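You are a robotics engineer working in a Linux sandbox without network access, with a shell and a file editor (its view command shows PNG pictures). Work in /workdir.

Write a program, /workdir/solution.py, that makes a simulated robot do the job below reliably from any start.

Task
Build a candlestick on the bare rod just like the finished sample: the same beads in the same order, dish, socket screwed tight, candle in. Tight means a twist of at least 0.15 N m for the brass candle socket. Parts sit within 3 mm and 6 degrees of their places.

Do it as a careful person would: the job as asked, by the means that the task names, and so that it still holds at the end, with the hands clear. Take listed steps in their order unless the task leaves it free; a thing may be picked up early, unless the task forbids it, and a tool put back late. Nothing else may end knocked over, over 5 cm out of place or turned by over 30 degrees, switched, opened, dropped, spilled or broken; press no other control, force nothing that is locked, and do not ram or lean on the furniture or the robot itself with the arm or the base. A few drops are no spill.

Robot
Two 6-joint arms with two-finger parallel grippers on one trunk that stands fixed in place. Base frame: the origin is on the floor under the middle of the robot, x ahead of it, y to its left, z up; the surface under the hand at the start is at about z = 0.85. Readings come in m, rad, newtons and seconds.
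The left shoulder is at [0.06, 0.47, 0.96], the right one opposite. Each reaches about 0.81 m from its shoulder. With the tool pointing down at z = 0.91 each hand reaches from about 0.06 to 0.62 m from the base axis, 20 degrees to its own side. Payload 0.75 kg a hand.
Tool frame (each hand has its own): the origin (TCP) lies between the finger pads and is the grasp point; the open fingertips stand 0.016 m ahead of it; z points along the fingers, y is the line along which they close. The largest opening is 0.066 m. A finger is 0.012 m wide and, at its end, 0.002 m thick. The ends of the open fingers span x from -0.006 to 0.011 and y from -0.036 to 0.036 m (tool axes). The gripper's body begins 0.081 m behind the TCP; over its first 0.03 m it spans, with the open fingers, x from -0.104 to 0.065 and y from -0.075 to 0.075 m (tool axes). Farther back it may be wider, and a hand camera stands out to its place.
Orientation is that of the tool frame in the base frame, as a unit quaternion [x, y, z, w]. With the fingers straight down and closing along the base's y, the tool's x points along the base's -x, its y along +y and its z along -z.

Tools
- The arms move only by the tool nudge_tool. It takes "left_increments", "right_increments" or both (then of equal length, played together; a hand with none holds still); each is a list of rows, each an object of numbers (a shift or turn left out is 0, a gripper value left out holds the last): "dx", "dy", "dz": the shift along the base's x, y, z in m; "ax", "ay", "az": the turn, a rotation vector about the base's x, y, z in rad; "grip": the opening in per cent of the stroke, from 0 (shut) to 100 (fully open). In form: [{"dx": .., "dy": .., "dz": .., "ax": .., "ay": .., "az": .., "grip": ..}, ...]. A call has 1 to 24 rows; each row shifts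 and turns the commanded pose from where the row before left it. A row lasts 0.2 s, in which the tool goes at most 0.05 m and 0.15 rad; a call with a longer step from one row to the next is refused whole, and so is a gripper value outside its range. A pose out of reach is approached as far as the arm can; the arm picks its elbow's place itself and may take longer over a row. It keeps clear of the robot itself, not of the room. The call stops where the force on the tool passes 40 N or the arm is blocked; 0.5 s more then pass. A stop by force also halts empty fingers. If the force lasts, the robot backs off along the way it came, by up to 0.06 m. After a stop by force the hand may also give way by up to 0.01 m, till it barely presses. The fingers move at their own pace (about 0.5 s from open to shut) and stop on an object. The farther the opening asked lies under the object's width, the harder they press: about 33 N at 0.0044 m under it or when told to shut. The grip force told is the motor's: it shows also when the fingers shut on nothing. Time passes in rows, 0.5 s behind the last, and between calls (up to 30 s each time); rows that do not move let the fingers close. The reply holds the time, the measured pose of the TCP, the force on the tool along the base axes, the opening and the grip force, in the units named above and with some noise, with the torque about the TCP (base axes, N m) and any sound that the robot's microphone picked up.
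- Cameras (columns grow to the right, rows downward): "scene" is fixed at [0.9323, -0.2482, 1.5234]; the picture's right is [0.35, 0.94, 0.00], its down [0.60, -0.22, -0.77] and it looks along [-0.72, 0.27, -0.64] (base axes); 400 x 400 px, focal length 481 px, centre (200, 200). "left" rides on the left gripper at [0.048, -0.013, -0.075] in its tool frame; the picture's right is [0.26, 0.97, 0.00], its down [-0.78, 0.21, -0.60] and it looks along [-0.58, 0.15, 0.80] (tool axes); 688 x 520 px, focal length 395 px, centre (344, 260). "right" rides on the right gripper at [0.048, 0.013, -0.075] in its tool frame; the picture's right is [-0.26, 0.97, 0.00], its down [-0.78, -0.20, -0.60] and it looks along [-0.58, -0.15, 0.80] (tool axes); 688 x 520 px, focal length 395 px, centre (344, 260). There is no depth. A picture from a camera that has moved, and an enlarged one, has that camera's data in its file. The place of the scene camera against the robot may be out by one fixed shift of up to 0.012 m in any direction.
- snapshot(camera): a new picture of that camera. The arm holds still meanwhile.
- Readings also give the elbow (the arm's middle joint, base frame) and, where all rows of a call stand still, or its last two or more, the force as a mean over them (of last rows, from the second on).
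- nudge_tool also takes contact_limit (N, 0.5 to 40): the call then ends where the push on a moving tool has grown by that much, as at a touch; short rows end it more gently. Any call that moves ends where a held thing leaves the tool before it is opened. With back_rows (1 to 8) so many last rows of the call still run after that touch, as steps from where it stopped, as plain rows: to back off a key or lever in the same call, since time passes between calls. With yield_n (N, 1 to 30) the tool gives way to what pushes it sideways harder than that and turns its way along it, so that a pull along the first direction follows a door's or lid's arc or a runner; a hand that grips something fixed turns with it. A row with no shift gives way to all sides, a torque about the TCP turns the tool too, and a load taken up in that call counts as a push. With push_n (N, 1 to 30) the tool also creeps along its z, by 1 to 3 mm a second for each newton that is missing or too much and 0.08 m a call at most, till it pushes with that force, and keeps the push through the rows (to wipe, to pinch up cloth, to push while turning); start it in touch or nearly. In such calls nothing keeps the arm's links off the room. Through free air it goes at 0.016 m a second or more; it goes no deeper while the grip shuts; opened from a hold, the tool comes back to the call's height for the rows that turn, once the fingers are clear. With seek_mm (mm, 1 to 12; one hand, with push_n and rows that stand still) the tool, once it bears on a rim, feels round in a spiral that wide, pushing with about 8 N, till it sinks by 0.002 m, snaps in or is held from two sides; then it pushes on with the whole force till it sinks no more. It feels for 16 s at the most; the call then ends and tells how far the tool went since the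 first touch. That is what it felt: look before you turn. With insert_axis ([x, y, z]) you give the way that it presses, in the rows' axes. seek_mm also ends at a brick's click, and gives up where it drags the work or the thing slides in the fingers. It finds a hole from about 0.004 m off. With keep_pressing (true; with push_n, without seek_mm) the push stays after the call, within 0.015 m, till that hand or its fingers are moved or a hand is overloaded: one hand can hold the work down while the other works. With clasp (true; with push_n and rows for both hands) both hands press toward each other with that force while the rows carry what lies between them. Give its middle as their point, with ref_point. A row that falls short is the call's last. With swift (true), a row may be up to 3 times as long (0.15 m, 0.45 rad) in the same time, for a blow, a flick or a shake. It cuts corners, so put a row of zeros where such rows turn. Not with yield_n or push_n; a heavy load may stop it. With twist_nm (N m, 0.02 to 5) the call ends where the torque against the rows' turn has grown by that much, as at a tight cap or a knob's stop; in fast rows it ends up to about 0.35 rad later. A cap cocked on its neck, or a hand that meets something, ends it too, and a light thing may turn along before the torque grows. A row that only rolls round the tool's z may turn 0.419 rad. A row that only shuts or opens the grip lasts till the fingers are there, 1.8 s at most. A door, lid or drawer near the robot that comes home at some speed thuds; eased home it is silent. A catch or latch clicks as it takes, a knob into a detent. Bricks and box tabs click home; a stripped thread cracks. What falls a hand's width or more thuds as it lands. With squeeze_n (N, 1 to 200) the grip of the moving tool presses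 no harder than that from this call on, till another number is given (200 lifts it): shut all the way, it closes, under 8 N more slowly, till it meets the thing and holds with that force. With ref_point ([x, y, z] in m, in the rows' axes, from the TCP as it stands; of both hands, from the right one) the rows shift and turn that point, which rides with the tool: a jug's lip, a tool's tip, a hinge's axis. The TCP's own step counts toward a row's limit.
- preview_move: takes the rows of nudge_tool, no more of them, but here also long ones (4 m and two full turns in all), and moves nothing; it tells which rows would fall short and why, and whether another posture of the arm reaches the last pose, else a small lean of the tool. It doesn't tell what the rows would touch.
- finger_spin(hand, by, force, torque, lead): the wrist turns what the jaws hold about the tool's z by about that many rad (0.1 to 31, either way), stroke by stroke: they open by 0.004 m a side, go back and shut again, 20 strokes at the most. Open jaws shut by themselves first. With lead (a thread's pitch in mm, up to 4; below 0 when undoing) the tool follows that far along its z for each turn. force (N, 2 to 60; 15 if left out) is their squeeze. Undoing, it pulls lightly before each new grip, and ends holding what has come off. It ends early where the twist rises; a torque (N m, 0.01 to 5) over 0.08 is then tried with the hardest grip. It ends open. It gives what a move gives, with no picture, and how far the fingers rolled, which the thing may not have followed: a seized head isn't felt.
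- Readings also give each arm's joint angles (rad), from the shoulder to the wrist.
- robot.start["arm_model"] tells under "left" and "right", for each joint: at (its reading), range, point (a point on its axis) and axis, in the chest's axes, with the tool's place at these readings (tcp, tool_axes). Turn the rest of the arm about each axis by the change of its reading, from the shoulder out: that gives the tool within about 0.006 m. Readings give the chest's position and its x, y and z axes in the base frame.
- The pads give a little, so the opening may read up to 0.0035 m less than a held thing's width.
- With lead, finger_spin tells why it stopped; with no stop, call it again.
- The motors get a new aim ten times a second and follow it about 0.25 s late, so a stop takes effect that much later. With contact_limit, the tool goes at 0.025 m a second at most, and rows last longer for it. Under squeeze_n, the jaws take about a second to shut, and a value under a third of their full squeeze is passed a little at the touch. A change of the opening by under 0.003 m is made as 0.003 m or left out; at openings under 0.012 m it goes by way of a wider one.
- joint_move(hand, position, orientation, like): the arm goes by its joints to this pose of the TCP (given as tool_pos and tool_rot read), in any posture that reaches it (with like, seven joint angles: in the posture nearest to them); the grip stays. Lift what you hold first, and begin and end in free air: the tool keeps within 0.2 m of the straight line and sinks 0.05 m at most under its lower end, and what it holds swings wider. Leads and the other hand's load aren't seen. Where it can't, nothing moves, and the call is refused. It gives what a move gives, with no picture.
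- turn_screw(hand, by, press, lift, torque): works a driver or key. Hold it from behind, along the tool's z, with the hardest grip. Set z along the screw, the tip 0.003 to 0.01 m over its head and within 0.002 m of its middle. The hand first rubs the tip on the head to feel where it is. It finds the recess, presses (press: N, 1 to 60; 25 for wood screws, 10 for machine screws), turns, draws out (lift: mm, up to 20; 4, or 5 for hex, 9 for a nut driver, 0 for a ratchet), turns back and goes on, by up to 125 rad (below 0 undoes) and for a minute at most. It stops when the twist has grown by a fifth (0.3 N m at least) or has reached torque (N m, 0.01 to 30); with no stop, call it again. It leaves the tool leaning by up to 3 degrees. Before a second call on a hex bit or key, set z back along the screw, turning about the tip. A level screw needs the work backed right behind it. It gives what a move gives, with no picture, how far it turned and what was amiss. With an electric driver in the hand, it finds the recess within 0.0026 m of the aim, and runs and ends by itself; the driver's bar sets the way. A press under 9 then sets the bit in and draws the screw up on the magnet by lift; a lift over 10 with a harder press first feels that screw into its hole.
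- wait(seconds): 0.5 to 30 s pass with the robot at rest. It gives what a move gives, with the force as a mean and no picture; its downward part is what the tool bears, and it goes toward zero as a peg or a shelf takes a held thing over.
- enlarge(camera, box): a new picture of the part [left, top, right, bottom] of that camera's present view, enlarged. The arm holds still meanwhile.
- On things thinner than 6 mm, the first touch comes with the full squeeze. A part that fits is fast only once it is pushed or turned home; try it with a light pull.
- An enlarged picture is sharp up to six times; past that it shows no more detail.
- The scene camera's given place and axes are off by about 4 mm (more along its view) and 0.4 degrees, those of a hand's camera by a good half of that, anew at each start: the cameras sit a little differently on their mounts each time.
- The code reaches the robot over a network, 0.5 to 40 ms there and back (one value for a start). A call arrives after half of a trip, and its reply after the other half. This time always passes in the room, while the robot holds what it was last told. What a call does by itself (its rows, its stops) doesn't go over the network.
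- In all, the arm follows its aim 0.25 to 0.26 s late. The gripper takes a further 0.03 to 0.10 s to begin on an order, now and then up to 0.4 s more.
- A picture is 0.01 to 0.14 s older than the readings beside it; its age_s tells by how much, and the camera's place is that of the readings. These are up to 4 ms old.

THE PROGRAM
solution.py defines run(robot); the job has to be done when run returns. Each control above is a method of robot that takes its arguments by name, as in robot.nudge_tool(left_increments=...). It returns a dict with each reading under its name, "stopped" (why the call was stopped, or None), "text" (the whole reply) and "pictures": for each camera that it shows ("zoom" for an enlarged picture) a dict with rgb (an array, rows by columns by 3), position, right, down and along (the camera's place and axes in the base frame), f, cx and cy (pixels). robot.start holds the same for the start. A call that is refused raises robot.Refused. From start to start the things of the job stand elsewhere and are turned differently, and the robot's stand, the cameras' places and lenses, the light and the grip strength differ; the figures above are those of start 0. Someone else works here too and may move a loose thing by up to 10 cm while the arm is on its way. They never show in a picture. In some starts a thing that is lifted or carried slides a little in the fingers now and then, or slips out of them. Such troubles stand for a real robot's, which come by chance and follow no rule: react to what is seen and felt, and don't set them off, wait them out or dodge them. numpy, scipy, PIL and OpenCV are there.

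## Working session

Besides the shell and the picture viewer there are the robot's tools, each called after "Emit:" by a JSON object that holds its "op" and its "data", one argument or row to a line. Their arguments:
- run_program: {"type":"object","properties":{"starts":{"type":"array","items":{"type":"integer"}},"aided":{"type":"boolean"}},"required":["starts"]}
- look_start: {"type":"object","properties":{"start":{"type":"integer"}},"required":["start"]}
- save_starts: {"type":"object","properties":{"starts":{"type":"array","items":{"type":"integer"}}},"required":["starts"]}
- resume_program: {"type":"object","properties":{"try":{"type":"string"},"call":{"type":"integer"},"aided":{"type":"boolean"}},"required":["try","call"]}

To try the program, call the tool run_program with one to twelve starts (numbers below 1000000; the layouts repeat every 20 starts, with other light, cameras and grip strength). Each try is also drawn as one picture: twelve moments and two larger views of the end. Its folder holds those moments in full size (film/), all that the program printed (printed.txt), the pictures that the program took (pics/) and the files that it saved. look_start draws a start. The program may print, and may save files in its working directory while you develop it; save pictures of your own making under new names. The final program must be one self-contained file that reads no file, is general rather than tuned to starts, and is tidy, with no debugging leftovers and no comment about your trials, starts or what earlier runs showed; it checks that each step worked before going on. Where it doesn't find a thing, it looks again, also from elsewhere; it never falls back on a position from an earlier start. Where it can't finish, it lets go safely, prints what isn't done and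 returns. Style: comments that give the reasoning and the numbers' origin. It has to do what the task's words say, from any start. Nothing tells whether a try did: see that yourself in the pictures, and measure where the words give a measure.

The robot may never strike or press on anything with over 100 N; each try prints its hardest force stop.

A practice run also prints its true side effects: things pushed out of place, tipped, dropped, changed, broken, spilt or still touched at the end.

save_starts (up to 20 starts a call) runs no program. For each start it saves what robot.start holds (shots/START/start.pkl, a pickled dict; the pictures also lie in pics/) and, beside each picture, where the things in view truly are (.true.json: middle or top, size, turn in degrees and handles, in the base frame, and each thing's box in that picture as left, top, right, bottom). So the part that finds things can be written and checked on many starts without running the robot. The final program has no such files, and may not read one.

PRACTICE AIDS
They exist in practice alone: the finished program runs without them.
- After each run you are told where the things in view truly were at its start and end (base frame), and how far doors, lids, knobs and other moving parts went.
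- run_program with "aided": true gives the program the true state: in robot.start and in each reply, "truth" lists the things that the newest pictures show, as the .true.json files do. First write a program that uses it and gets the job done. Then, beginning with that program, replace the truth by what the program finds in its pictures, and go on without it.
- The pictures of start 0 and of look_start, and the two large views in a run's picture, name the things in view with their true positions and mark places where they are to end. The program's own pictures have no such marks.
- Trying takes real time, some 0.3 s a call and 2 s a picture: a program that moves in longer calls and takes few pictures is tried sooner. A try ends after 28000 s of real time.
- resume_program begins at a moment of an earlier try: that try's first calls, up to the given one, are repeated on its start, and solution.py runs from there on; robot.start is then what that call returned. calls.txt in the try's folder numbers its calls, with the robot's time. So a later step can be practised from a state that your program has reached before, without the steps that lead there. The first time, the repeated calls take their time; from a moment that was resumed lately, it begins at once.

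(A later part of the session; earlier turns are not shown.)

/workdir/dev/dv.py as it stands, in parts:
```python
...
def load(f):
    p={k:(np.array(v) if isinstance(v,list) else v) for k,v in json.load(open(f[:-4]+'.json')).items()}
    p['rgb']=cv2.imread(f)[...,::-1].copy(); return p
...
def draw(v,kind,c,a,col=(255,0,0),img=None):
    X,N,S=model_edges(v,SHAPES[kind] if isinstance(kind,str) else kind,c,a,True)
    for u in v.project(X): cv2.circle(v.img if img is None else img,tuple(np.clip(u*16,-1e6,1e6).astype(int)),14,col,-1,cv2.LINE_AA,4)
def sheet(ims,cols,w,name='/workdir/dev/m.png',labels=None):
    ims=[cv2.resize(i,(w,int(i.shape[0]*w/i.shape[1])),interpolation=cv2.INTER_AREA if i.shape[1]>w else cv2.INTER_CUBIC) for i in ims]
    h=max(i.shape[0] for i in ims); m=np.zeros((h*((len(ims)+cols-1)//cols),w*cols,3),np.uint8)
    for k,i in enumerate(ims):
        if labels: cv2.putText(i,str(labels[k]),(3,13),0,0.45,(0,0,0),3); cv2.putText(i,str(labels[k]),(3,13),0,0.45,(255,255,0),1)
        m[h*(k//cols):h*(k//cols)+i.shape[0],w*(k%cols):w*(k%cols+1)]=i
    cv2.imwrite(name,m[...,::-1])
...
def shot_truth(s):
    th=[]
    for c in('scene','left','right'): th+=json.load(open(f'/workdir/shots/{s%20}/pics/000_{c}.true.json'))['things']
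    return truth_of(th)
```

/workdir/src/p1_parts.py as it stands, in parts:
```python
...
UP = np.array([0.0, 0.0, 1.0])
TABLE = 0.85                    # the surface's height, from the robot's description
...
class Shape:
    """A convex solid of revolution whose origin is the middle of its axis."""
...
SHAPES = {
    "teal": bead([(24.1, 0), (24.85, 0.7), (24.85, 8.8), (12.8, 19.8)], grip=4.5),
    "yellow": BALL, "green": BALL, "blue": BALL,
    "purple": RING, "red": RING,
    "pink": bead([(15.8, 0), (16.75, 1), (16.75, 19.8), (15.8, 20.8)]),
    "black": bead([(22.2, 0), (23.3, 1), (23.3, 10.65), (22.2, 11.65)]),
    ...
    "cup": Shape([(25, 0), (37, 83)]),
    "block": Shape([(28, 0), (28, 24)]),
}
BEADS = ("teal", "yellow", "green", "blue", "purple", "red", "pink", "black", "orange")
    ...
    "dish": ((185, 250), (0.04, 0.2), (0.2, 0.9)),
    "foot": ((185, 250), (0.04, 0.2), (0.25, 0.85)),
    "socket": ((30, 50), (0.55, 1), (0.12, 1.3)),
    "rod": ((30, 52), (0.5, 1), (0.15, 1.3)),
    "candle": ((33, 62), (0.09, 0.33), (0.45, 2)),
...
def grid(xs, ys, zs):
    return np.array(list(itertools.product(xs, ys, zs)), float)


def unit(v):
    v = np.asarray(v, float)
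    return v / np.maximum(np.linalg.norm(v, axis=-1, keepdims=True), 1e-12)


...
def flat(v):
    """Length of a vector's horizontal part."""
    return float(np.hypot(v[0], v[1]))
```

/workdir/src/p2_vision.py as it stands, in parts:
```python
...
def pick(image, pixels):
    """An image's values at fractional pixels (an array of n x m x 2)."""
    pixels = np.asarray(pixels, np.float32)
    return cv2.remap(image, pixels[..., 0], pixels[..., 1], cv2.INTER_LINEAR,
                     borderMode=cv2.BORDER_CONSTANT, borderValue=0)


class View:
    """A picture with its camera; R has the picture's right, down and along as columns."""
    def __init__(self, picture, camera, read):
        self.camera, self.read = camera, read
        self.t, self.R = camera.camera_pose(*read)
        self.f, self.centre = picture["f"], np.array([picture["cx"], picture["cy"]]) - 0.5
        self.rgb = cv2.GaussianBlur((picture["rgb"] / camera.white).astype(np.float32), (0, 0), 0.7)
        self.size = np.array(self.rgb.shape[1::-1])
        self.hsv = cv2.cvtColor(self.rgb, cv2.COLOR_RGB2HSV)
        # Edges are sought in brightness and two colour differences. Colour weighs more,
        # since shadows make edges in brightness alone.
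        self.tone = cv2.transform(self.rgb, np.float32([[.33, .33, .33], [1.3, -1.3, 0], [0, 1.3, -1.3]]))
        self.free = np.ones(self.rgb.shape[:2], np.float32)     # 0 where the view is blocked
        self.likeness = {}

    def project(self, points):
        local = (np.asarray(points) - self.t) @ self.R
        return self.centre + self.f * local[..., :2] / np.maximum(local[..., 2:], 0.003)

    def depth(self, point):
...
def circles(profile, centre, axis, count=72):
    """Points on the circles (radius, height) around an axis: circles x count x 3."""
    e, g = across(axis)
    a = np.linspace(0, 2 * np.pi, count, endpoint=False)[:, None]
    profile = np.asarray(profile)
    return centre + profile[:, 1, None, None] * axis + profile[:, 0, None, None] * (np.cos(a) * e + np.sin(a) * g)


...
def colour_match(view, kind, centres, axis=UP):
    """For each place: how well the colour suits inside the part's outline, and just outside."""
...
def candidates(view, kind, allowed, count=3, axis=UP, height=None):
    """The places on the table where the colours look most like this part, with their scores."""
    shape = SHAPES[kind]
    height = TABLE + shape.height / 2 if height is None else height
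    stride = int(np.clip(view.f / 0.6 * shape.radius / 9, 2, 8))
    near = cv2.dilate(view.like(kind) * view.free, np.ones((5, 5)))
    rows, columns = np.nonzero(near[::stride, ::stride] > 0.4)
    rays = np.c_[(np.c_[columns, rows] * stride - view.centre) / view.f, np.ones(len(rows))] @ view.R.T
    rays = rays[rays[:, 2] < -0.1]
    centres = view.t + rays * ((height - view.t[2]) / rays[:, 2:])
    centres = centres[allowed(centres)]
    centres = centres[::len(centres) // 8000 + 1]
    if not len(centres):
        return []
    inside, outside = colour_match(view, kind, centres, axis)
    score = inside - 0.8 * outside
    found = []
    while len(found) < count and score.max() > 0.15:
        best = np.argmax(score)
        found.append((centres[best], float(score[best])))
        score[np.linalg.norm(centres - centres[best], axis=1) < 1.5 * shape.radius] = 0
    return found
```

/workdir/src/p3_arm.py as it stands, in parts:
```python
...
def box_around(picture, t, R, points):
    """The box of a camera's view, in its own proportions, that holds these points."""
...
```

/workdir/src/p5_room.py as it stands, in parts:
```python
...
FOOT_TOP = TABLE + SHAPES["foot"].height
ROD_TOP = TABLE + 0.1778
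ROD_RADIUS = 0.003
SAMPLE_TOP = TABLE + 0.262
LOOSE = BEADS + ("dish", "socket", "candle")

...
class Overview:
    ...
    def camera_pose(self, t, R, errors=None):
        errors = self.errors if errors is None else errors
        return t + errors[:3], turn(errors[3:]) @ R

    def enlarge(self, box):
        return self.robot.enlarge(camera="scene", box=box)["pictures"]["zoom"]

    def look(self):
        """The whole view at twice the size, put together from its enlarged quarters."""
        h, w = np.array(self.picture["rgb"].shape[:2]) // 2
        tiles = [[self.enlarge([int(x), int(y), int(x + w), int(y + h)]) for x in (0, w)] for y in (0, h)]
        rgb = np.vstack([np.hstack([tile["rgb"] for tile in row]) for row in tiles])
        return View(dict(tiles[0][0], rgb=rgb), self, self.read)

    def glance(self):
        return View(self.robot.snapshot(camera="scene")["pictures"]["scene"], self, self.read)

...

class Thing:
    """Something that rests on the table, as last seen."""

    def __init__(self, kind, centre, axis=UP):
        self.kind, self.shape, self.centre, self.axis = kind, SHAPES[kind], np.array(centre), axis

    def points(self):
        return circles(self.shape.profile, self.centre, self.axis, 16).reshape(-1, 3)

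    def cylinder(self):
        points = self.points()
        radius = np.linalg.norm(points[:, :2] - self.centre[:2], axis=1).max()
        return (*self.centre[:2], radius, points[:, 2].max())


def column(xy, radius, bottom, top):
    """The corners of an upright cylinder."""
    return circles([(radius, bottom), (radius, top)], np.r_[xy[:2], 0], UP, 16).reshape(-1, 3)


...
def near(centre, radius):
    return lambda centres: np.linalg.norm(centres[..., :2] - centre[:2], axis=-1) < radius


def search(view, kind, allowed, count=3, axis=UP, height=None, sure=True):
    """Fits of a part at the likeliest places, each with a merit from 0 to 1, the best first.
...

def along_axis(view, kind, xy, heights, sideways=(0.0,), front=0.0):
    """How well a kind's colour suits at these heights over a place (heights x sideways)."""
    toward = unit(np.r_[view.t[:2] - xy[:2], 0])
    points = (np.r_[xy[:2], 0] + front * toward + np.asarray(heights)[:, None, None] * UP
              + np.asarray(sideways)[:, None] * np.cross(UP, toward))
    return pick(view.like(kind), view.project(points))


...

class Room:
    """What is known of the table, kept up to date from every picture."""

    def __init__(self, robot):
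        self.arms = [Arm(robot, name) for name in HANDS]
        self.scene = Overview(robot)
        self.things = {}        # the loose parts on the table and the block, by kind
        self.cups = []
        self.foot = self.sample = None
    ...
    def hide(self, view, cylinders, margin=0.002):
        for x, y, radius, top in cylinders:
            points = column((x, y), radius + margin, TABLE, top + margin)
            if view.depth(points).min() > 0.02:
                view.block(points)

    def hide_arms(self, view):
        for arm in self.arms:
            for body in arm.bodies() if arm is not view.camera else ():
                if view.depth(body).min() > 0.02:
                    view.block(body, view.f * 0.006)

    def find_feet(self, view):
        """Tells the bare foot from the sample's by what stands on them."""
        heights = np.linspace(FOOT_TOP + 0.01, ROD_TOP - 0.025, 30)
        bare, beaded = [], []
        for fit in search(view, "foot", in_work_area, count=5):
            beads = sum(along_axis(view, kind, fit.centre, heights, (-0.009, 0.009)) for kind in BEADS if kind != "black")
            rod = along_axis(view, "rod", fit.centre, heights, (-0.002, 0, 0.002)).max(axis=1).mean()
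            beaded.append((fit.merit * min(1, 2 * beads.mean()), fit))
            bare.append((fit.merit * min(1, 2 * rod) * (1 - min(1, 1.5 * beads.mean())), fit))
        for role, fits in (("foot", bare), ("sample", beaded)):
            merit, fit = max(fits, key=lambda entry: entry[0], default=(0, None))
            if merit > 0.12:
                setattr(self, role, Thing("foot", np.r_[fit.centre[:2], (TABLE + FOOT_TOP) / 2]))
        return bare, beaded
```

View /workdir/dev/m.png

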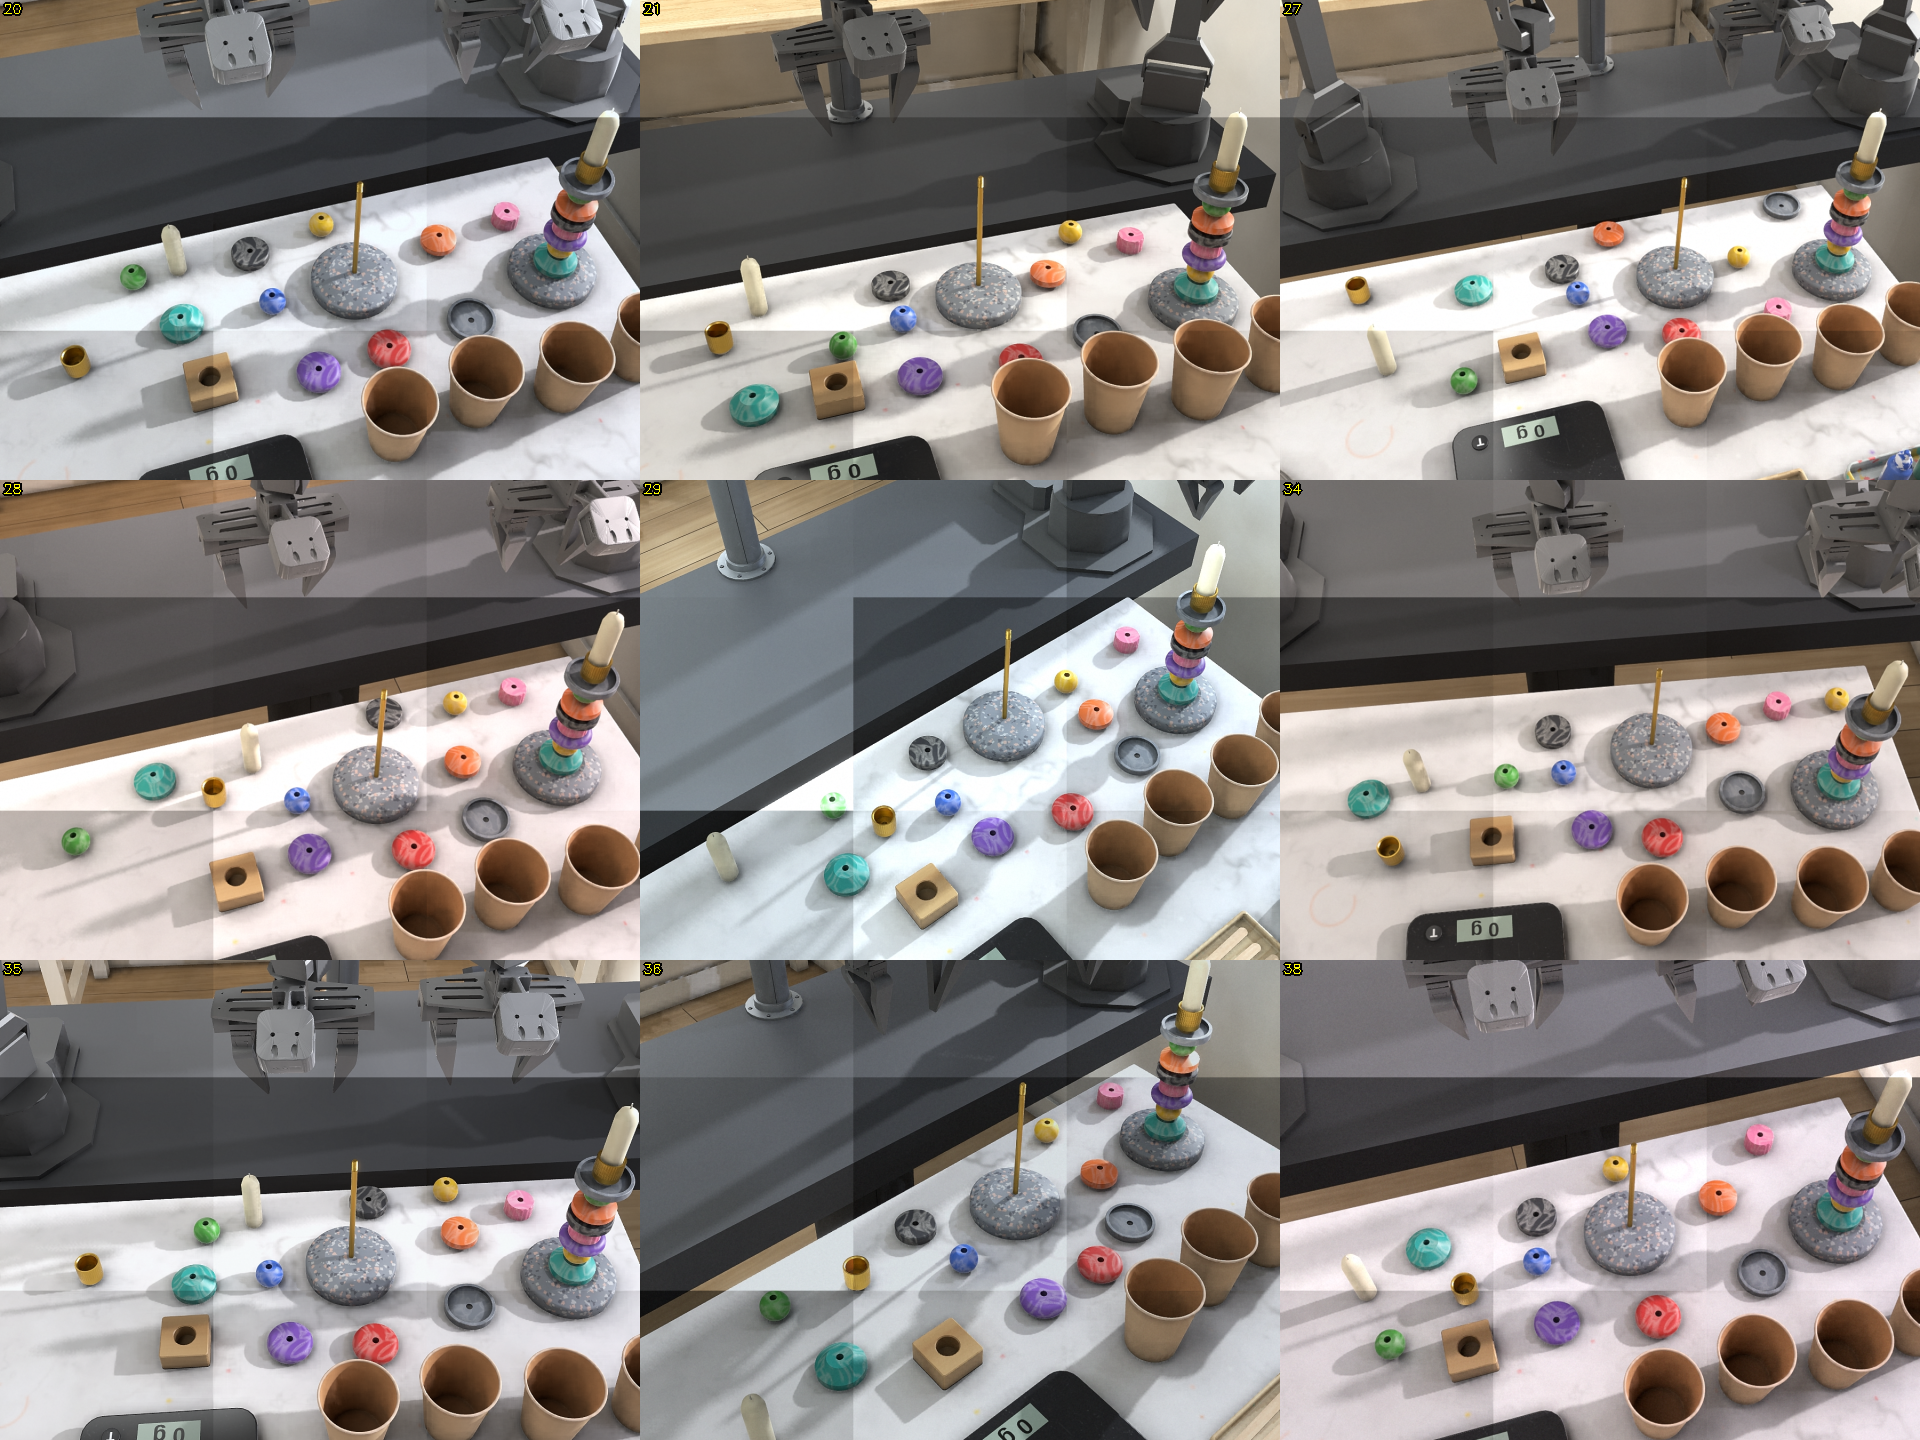

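```bash
cd /workdir; python3 - <<'E'
s=open('src/p2_vision.py').read()
s=s.replace('''        self.rgb = cv2.GaussianBlur((picture["rgb"] / camera.white).astype(np.float32), (0, 0), 0.7)''','''        # The colour cast stays, but each picture has its own exposure. Only a picture that is
        # nearly all table is dimmed, and by under a third, so a darker "white" isn't the table.
        balanced = picture["rgb"] / camera.white
        level = max(0.7, np.percentile(balanced[::3, ::3].min(axis=2), 90))
        self.rgb = cv2.GaussianBlur((balanced / level).astype(np.float32), (0, 0), 0.7)''')
s=s.replace('''        self.likeness = {}

''','''        self.likeness = {}

    def clear(self):
        self.free[:] = 1

''')
open('src/p2_vision.py','w').write(s)
s=open('src/p1_parts.py').read()
s=s.replace('''    "foot": ((185, 250), (0.04, 0.2), (0.25, 0.85)),''','''    "foot": (None, (0, 0.28), (0.2, 0.72)),''')
s=s.replace('''(0.55, 1), (0.12, 1.3))''','''(0.55, 1), (0.12, 2))''').replace('''(0.5, 1), (0.15, 1.3))''','''(0.45, 1), (0.15, 2))''')
s=s.replace('"block": Shape([(28, 0), (28, 24)])','"block": Shape([(30, 0), (30, 24)])')
open('src/p1_parts.py','w').write(s)
s=open('src/p5_room.py').read()
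a=s.index('    def enlarge(self, box):'); b=s.index('class Thing:')
s=s[:a]+'''    def look(self):
        return View(self.robot.snapshot(camera="scene")["pictures"]["scene"], self, self.read)

    def look_at(self, points):
        box = box_around(self.picture, *self.camera_pose(*self.read), points)
        return View(self.robot.enlarge(camera="scene", box=box)["pictures"]["zoom"], self, self.read)


'''+s[b:]
a=s.index('def along_axis('); b=s.index('class Room:')
s=s[:a]+'''def along_axis(view, image, places, heights, sideways):
    """An image's values over places on the table, this far to the side of their axes (places x heights)."""
    places = np.atleast_2d(places) * [1, 1, 0]
    side = np.cross(UP, unit((view.t - places) * [1, 1, 0]))
    return pick(image, view.project((places + sideways * side)[:, None] + np.asarray(heights)[:, None] * UP))


def likely_feet(view, beaded):
    """Places where a grey disc lies under a bare rod, or under a stack of beads."""
    places = grid(np.arange(0.15, 0.72, 0.004), np.arange(-0.62, 0.62, 0.004), [(TABLE + FOOT_TOP) / 2])
    places = places[pick(cv2.blur(view.like("foot"), (9, 9)), view.project(places)[:, None].reshape(len(places) // 10, 10, 2)).ravel() > 0.05] \\
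        if False else places
    heights = np.linspace(FOOT_TOP + 0.005, ROD_TOP - 0.02, 14)
    scores = []
    for chunk in np.array_split(places, 4):
        if beaded:
            coloured = np.max([view.like(kind) for kind in BEADS if kind != "black"], axis=0)
            scores.append(np.mean([along_axis(view, coloured, chunk, heights, d) for d in (-0.012, 0, 0.012)], axis=(0, 2)))
        else:
            left, middle, right = (along_axis(view, view.like("rod"), chunk, heights, d) for d in (-0.009, 0, 0.009))
            scores.append(np.clip(middle - np.maximum(left, right), 0, 1).mean(axis=1))
    scores = np.concatenate(scores)
    best = np.argsort(-scores)[:1500]
    inside, outside = colour_match(view, "foot", places[best])
    return peaks(places[best], scores[best] * (inside - 0.5 * outside), 0.03, 0.05, 3)


def read_beads(view, foot):
    """The beads on a candlestick from the bottom up, or None where they don't add up.

    Each colour is sought along the axis as the camera sees it. There is one loose bead of
    each colour, so the colours that show most clearly are taken till the rod is full.
    """
    slope = (view.t[2] - TABLE - 0.1) / flat(view.t - foot)
    # Seen from above, a bead's front covers the axis lower down than the bead sits.
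    heights = np.arange(FOOT_TOP - 0.012 * slope, STACK_TOP - 0.028 * slope, 0.0005)
    found = []
    for kind in BEADS:
        like = np.mean([along_axis(view, view.like(kind), foot, heights, d)[0] for d in (-0.008, -0.004, 0.004, 0.008)], axis=0)
        like = np.convolve(like, np.ones(13) / 13, "same")          # over 6 mm, half the thinnest bead
        found.append((like.max(), heights[like > 0.9 * like.max()].mean() if like.max() else 0, kind))
    order, level = [], FOOT_TOP
    for clearness, height, kind in sorted(found, reverse=True):
        if clearness > 0.2 and level < STACK_TOP - 0.004:
            order.append((height, kind))
            level += SHAPES[kind].height
    read_beads.found = found
    return [kind for _, kind in sorted(order)] if abs(level - STACK_TOP) < 0.004 else None


'''+s[b:]
s=s.replace('''    places = places[pick(cv2.blur(view.like("foot"), (9, 9)), view.project(places)[:, None].reshape(len(places) // 10, 10, 2)).ravel() > 0.05] \\
        if False else places
''','')
s=s.replace("ROD_RADIUS = 0.003\n","ROD_RADIUS = 0.003\nSTACK_TOP = TABLE + 0.1605      # the beads fill the rod up to here; the rest is for dish and socket\n")
a=s.index('    def find_feet(self, view):')
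s=s[:a]+'''    def confirm(self, kind, centre, axis=UP, hidden=()):
        """Fits a thing in a close-up of the place where it seems to be."""
        shape = SHAPES[kind]
        view = self.scene.look_at(circles(shape.profile * 1.15 + [0.012, 0], centre, axis, 12))
        self.hide_arms(view)
        self.hide(view, hidden)
        fits = search(view, kind, near(centre, 0.025), 1, axis, centre[2])
        return (view, fits[0]) if fits else (view, None)
'''
open('src/p5_room.py','w').write(s)
s=open('src/p2_vision.py').read()
a=s.index('    score = inside - 0.8 * outside')
s=s[:a]+'''    return peaks(centres, inside - 0.8 * outside, 1.5 * shape.radius, 0.15, count)


def peaks(places, scores, apart, least, count):
    """The best places that lie some way apart, with their scores."""
    found, scores = [], scores.copy()
    while len(found) < count and scores.max() > least:
        best = np.argmax(scores)
        found.append((places[best], float(scores[best])))
        scores[np.linalg.norm(places - places[best], axis=1) < apart] = 0
    return found
'''
open('src/p2_vision.py','w').write(s)
E
cat > dev/fake.py <<'E'
exec(open('/workdir/dev/dv.py').read())
np.set_printoptions(precision=2,suppress=True,linewidth=220)
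import time
class Fake:
    """scene pictures from a start picture, zooms cut from a 3x mosaic where there is one"""
    def __init__(s,n):
        f=f'/workdir/runs/010_start{n}/mosaic.pkl'; s.n=0
        if os.path.exists(f):
            M=pickle.load(open(f,'rb')); s.start=M['start']; big=M['pic']['rgb'].astype(np.float32); sm=s.start['pictures']['scene']['rgb']
            up=cv2.resize(sm,(1200,1200)).astype(np.float32)
            for y in(0,400,800):
                for x in(0,400,800):
                    t=big[y:y+400,x:x+400]; t*=np.median((up[y:y+400,x:x+400]+1)/(t+1))
            s.big=np.clip(big,0,255).astype(np.uint8)
        else:
            s.start=pickle.load(open(f'/workdir/shots/{n}/start.pkl','rb')); s.big=cv2.resize(s.start['pictures']['scene']['rgb'],(1200,1200),interpolation=cv2.INTER_CUBIC)
    def snapshot(s,camera): return {'pictures':{camera:s.start['pictures'][camera]}}
    def enlarge(s,camera,box):
        s.n+=1; p=s.start['pictures']['scene']; k=400/(box[2]-box[0])
        M=np.array([[3/k,0,box[0]*3+1.5/k-.5],[0,3/k,box[1]*3+1.5/k-.5]])
        return {'pictures':{'zoom':dict(p,rgb=cv2.warpAffine(s.big,M,(400,400),flags=cv2.INTER_CUBIC|cv2.WARP_INVERSE_MAP),f=p['f']*k,cx=(p['cx']-box[0])*k,cy=(p['cy']-box[1])*k)}}
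MOS=[20,21,27,28,29,34,35,36,38,39]
E
cat > dev/d1.py <<'E'
exec(open('/workdir/dev/fake.py').read())
for s in MOS+list(range(20)):
    T=shot_truth(s); room=Room(Fake(s)); t0=time.time()
    v=room.scene.look(); room.hide_arms(v); o='%2d'%s
    for role in('foot','sample'):
        c=likely_feet(v,role=='sample'); o+=' %s '%role+' '.join('%.2f@%.0f'%(x[1],1e3*flat(x[0]-T[role])) for x in c[:2])
        if c:
            xy=c[0][0]; w,f=room.confirm('foot',xy,hidden=[(*xy[:2],0.02 if role=='sample' else 0.002,ROD_TOP)])
            if f: o+=' -> m%.2f s%.2f e%.0f |'%(f.merit,f.support,1e3*flat(f.centre-T[role]))
    if f:
        w=room.scene.look_at(column(f.centre,0.03,TABLE+0.01,STACK_TOP)); r=read_beads(w,f.centre)
        o+=str(r==['teal','yellow','purple','pink','black','orange','green'] or r)+' '+' '.join('%s%2.0f'%(k[:2],99*m) for m,_,k in read_beads.found)
    print(o,'%.1fs'%(time.time()-t0))
E
python3 dev/d1.py
```

```text
20 foot 0.17@24 0.09@46 -> m0.24 s0.24 e26 | sample 0.41@20 0.26@43 -> m0.27 s0.27 e33 |None te74 ye23 gr 4 bl 0 pu49 re 0 pi38 bl99 or 0 0.3s
21 foot 0.44@13 0.28@26 -> m0.28 s0.28 e15 | sample 0.34@19 0.26@18 -> m0.08 s0.09 e39 |None te20 ye 0 gr 0 bl 0 pu 0 re 0 pi 0 bl99 or 0 0.3s
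27 foot 0.15@42 0.13@12 -> m0.20 s0.20 e23 | sample 0.49@15 0.28@38 -> m0.31 s0.33 e33 |None te49 ye 0 gr 0 bl 0 pu49 re 0 pi 0 bl99 or14 0.3s
28 foot 0.27@19 0.16@50 -> m0.21 s0.21 e16 | sample 0.44@16 0.24@42 -> m0.11 s0.13 e27 |None te49 ye 0 gr 0 bl 0 pu49 re 0 pi25 bl88 or42 0.4s
29 foot 0.34@11 0.25@42 -> m0.34 s0.35 e7 | sample 0.48@22 0.35@13 -> m0.23 s0.26 e34 |None te49 ye 0 gr 0 bl 0 pu49 re 0 pi 0 bl95 or 0 0.3s
34 foot 0.10@23 -> m0.09 s0.13 e31 | sample 0.48@24 0.19@8 -> m0.26 s0.26 e37 |None te49 ye 0 gr 0 bl 3 pu49 re 0 pi22 bl99 or 0 0.4s
35 foot 0.54@10 0.40@28 -> m0.21 s0.21 e5 | sample 0.47@12 0.23@45 -> m0.29 s0.31 e23 |None te49 ye 0 gr 0 bl 0 pu49 re 0 pi 0 bl98 or 0 0.4s
36 foot 0.43@23 0.36@23 -> m0.30 s0.30 e10 | sample 0.49@22 0.30@10 -> m0.17 s0.20 e39 |None te27 ye 0 gr 0 bl 0 pu25 re 0 pi 0 bl99 or 0 0.3s
38 foot 0.18@39 0.08@5 -> m0.11 s0.13 e26 | sample 0.44@15 0.23@47 -> m0.12 s0.14 e37 |None te25 ye 0 gr 0 bl 0 pu 1 re 0 pi 0 bl99 or 0 0.4s
39 foot 0.38@10 0.21@23 -> m0.29 s0.29 e8 | sample 0.49@26 0.27@7 -> m0.13 s0.16 e36 |None te25 ye 0 gr 0 bl 0 pu 0 re 0 pi 0 bl99 or 0 0.4s
 0 foot 0.21@33 0.13@6 -> m0.47 s0.56 e11 | sample 0.48@13 0.25@17 -> m0.10 s0.10 e25 |None te49 ye 0 gr 0 bl 0 pu49 re 0 pi25 bl99 or20 0.4s
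 1 foot 0.37@4 0.28@37 -> m0.15 s0.15 e16 | sample 0.35@13 0.22@19 -> m0.14 s0.15 e32 |None te 0 ye 0 gr 0 bl 0 pu 0 re 0 pi 0 bl99 or 0 0.4s
 2 foot 0.25@11 0.19@42 -> m0.12 s0.12 e14 | sample 0.43@15 0.29@41 -> m0.08 s0.18 e47 |None te 0 ye 0 gr 0 bl 0 pu 0 re 0 pi 0 bl99 or 0 0.3s
 3 foot 0.26@11 0.18@45 -> m0.14 s0.14 e13 | sample 0.45@12 0.28@45 -> m0.13 s0.13 e28 |None te74 ye 6 gr 7 bl 0 pu54 re 0 pi46 bl99 or 0 0.4s
 4 foot 0.55@8 0.40@40 -> m0.18 s0.18 e16 | sample 0.44@11 0.34@40 -> m0.28 s0.28 e28 |None te49 ye 0 gr 0 bl 0 pu49 re 0 pi25 bl99 or29 0.4s
 5 foot 0.58@20 0.50@13 -> m0.18 s0.18 e23 | sample 0.53@22 0.25@12 -> m0.22 s0.27 e38 |None te25 ye 0 gr 0 bl 0 pu25 re 0 pi 0 bl96 or 3 0.4s
 6 foot 0.41@17 0.26@17 -> m0.17 s0.17 e25 | sample 0.49@28 0.32@60 -> m0.16 s0.17 e41 |None te49 ye 0 gr 0 bl 0 pu49 re 0 pi 0 bl99 or 0 0.4s
 7 foot 0.50@12 0.33@20 -> m0.65 s0.65 e12 | sample 0.45@13 0.24@44 -> m0.18 s0.18 e26 |None te49 ye 0 gr 0 bl 0 pu30 re 0 pi 0 bl99 or 3 0.4s
 8 foot 0.16@15 0.09@51 -> m0.14 s0.14 e14 | sample 0.40@25 0.21@54 -> m0.21 s0.21 e35 |None te62 ye 0 gr 4 bl 0 pu49 re 0 pi25 bl99 or 0 0.4s
 9 foot 0.14@31 0.07@62 -> m0.58 s0.58 e18 | sample 0.41@17 0.26@19 -> m0.10 s0.10 e30 |None te74 ye 0 gr11 bl 0 pu49 re 0 pi25 bl99 or 0 0.4s
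10 foot 0.52@4 0.34@34 -> m0.10 s0.10 e17 | sample 0.45@19 0.27@47 -> m0.13 s0.13 e34 |None te74 ye14 gr 6 bl 0 pu49 re 1 pi30 bl99 or 0 0.4s
11 foot 0.47@11 0.29@34 -> m0.60 s0.79 e9 | sample 0.49@29 0.26@57 -> m0.12 s0.12 e52 |None te32 ye 0 gr 0 bl 0 pu25 re 0 pi 0 bl99 or 0 0.3s
12 foot 0.50@1 0.28@38 -> m0.14 s0.14 e26 | sample 0.48@32 0.23@59 -> m0.09 s0.09 e43 |None te49 ye 0 gr 4 bl 0 pu49 re 0 pi25 bl99 or 0 0.3s
13 foot 0.41@4 0.35@26 -> m0.09 s0.09 e14 | sample 0.42@21 0.26@11 -> m0.08 s0.09 e40 |None te25 ye 0 gr 0 bl 0 pu22 re 0 pi 0 bl99 or 0 0.3s
14 foot 0.21@5 0.14@34 -> m0.16 s0.16 e11 | sample 0.42@10 0.25@41 -> m0.20 s0.20 e27 |None te49 ye 0 gr 0 bl 0 pu49 re 0 pi 9 bl99 or 7 0.4s
15 foot 0.26@9 0.13@51 -> m0.16 s0.16 e11 | sample 0.39@25 0.23@356 -> m0.13 s0.13 e39 |None te48 ye 0 gr 0 bl 0 pu25 re 0 pi 0 bl99 or 0 0.4s
16 foot 0.24@15 0.09@20 -> m0.40 s0.44 e4 | sample 0.46@29 0.26@59 -> m0.14 s0.14 e34 |None te99 ye49 gr10 bl 0 pu77 re 0 pi49 bl99 or26 0.4s
17 foot 0.50@6 0.24@35 -> m0.15 s0.15 e18 | sample 0.45@24 0.21@52 -> m0.18 s0.18 e32 |None te49 ye 0 gr 0 bl 4 pu49 re 0 pi25 bl99 or 0 0.4s
18 foot 0.36@17 0.29@16 -> m0.08 s0.08 e8 | sample 0.52@16 0.24@22 -> m0.18 s0.18 e32 |None te49 ye 0 gr 0 bl 0 pu31 re 0 pi 0 bl99 or13 0.4s
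19 foot 0.52@4 0.22@39 -> m0.20 s0.20 e11 | sample 0.45@14 0.23@44 -> m0.20 s0.20 e23 |None te49 ye 0 gr 0 bl 9 pu49 re 0 pi 1 bl99 or 0 0.3s
```

```bash
cd /workdir; cat > dev/d3.py <<'E'
exec(open('/workdir/dev/fake.py').read())
ims=[];lab=[]
for s in (20,21,34,36):
    T=shot_truth(s); room=Room(Fake(s))
    v=room.scene.look(); room.hide_arms(v)
    for role in('foot','sample'):
        xy=likely_feet(v,role=='sample')[0][0]; w,f=room.confirm('foot',xy,hidden=[(*xy[:2],0.02 if role=='sample' else 0.002,ROD_TOP)])
        im=np.clip(w.rgb*230*(0.6+0.4*w.free[...,None]),0,255).astype(np.uint8); draw(w,'foot',f.centre,f.axis,img=im)
        c=candidates(w,'foot',near(xy,0.025),1,UP,xy[2]); draw(w,'foot',c[0][0],UP,(0,255,0),img=im)
        ims+=[im,cv2.cvtColor((w.like('foot')*255).astype(np.uint8),cv2.COLOR_GRAY2RGB)]
sheet(ims,4,330)
E
python3 dev/d3.py
```

```text
(no output)
```

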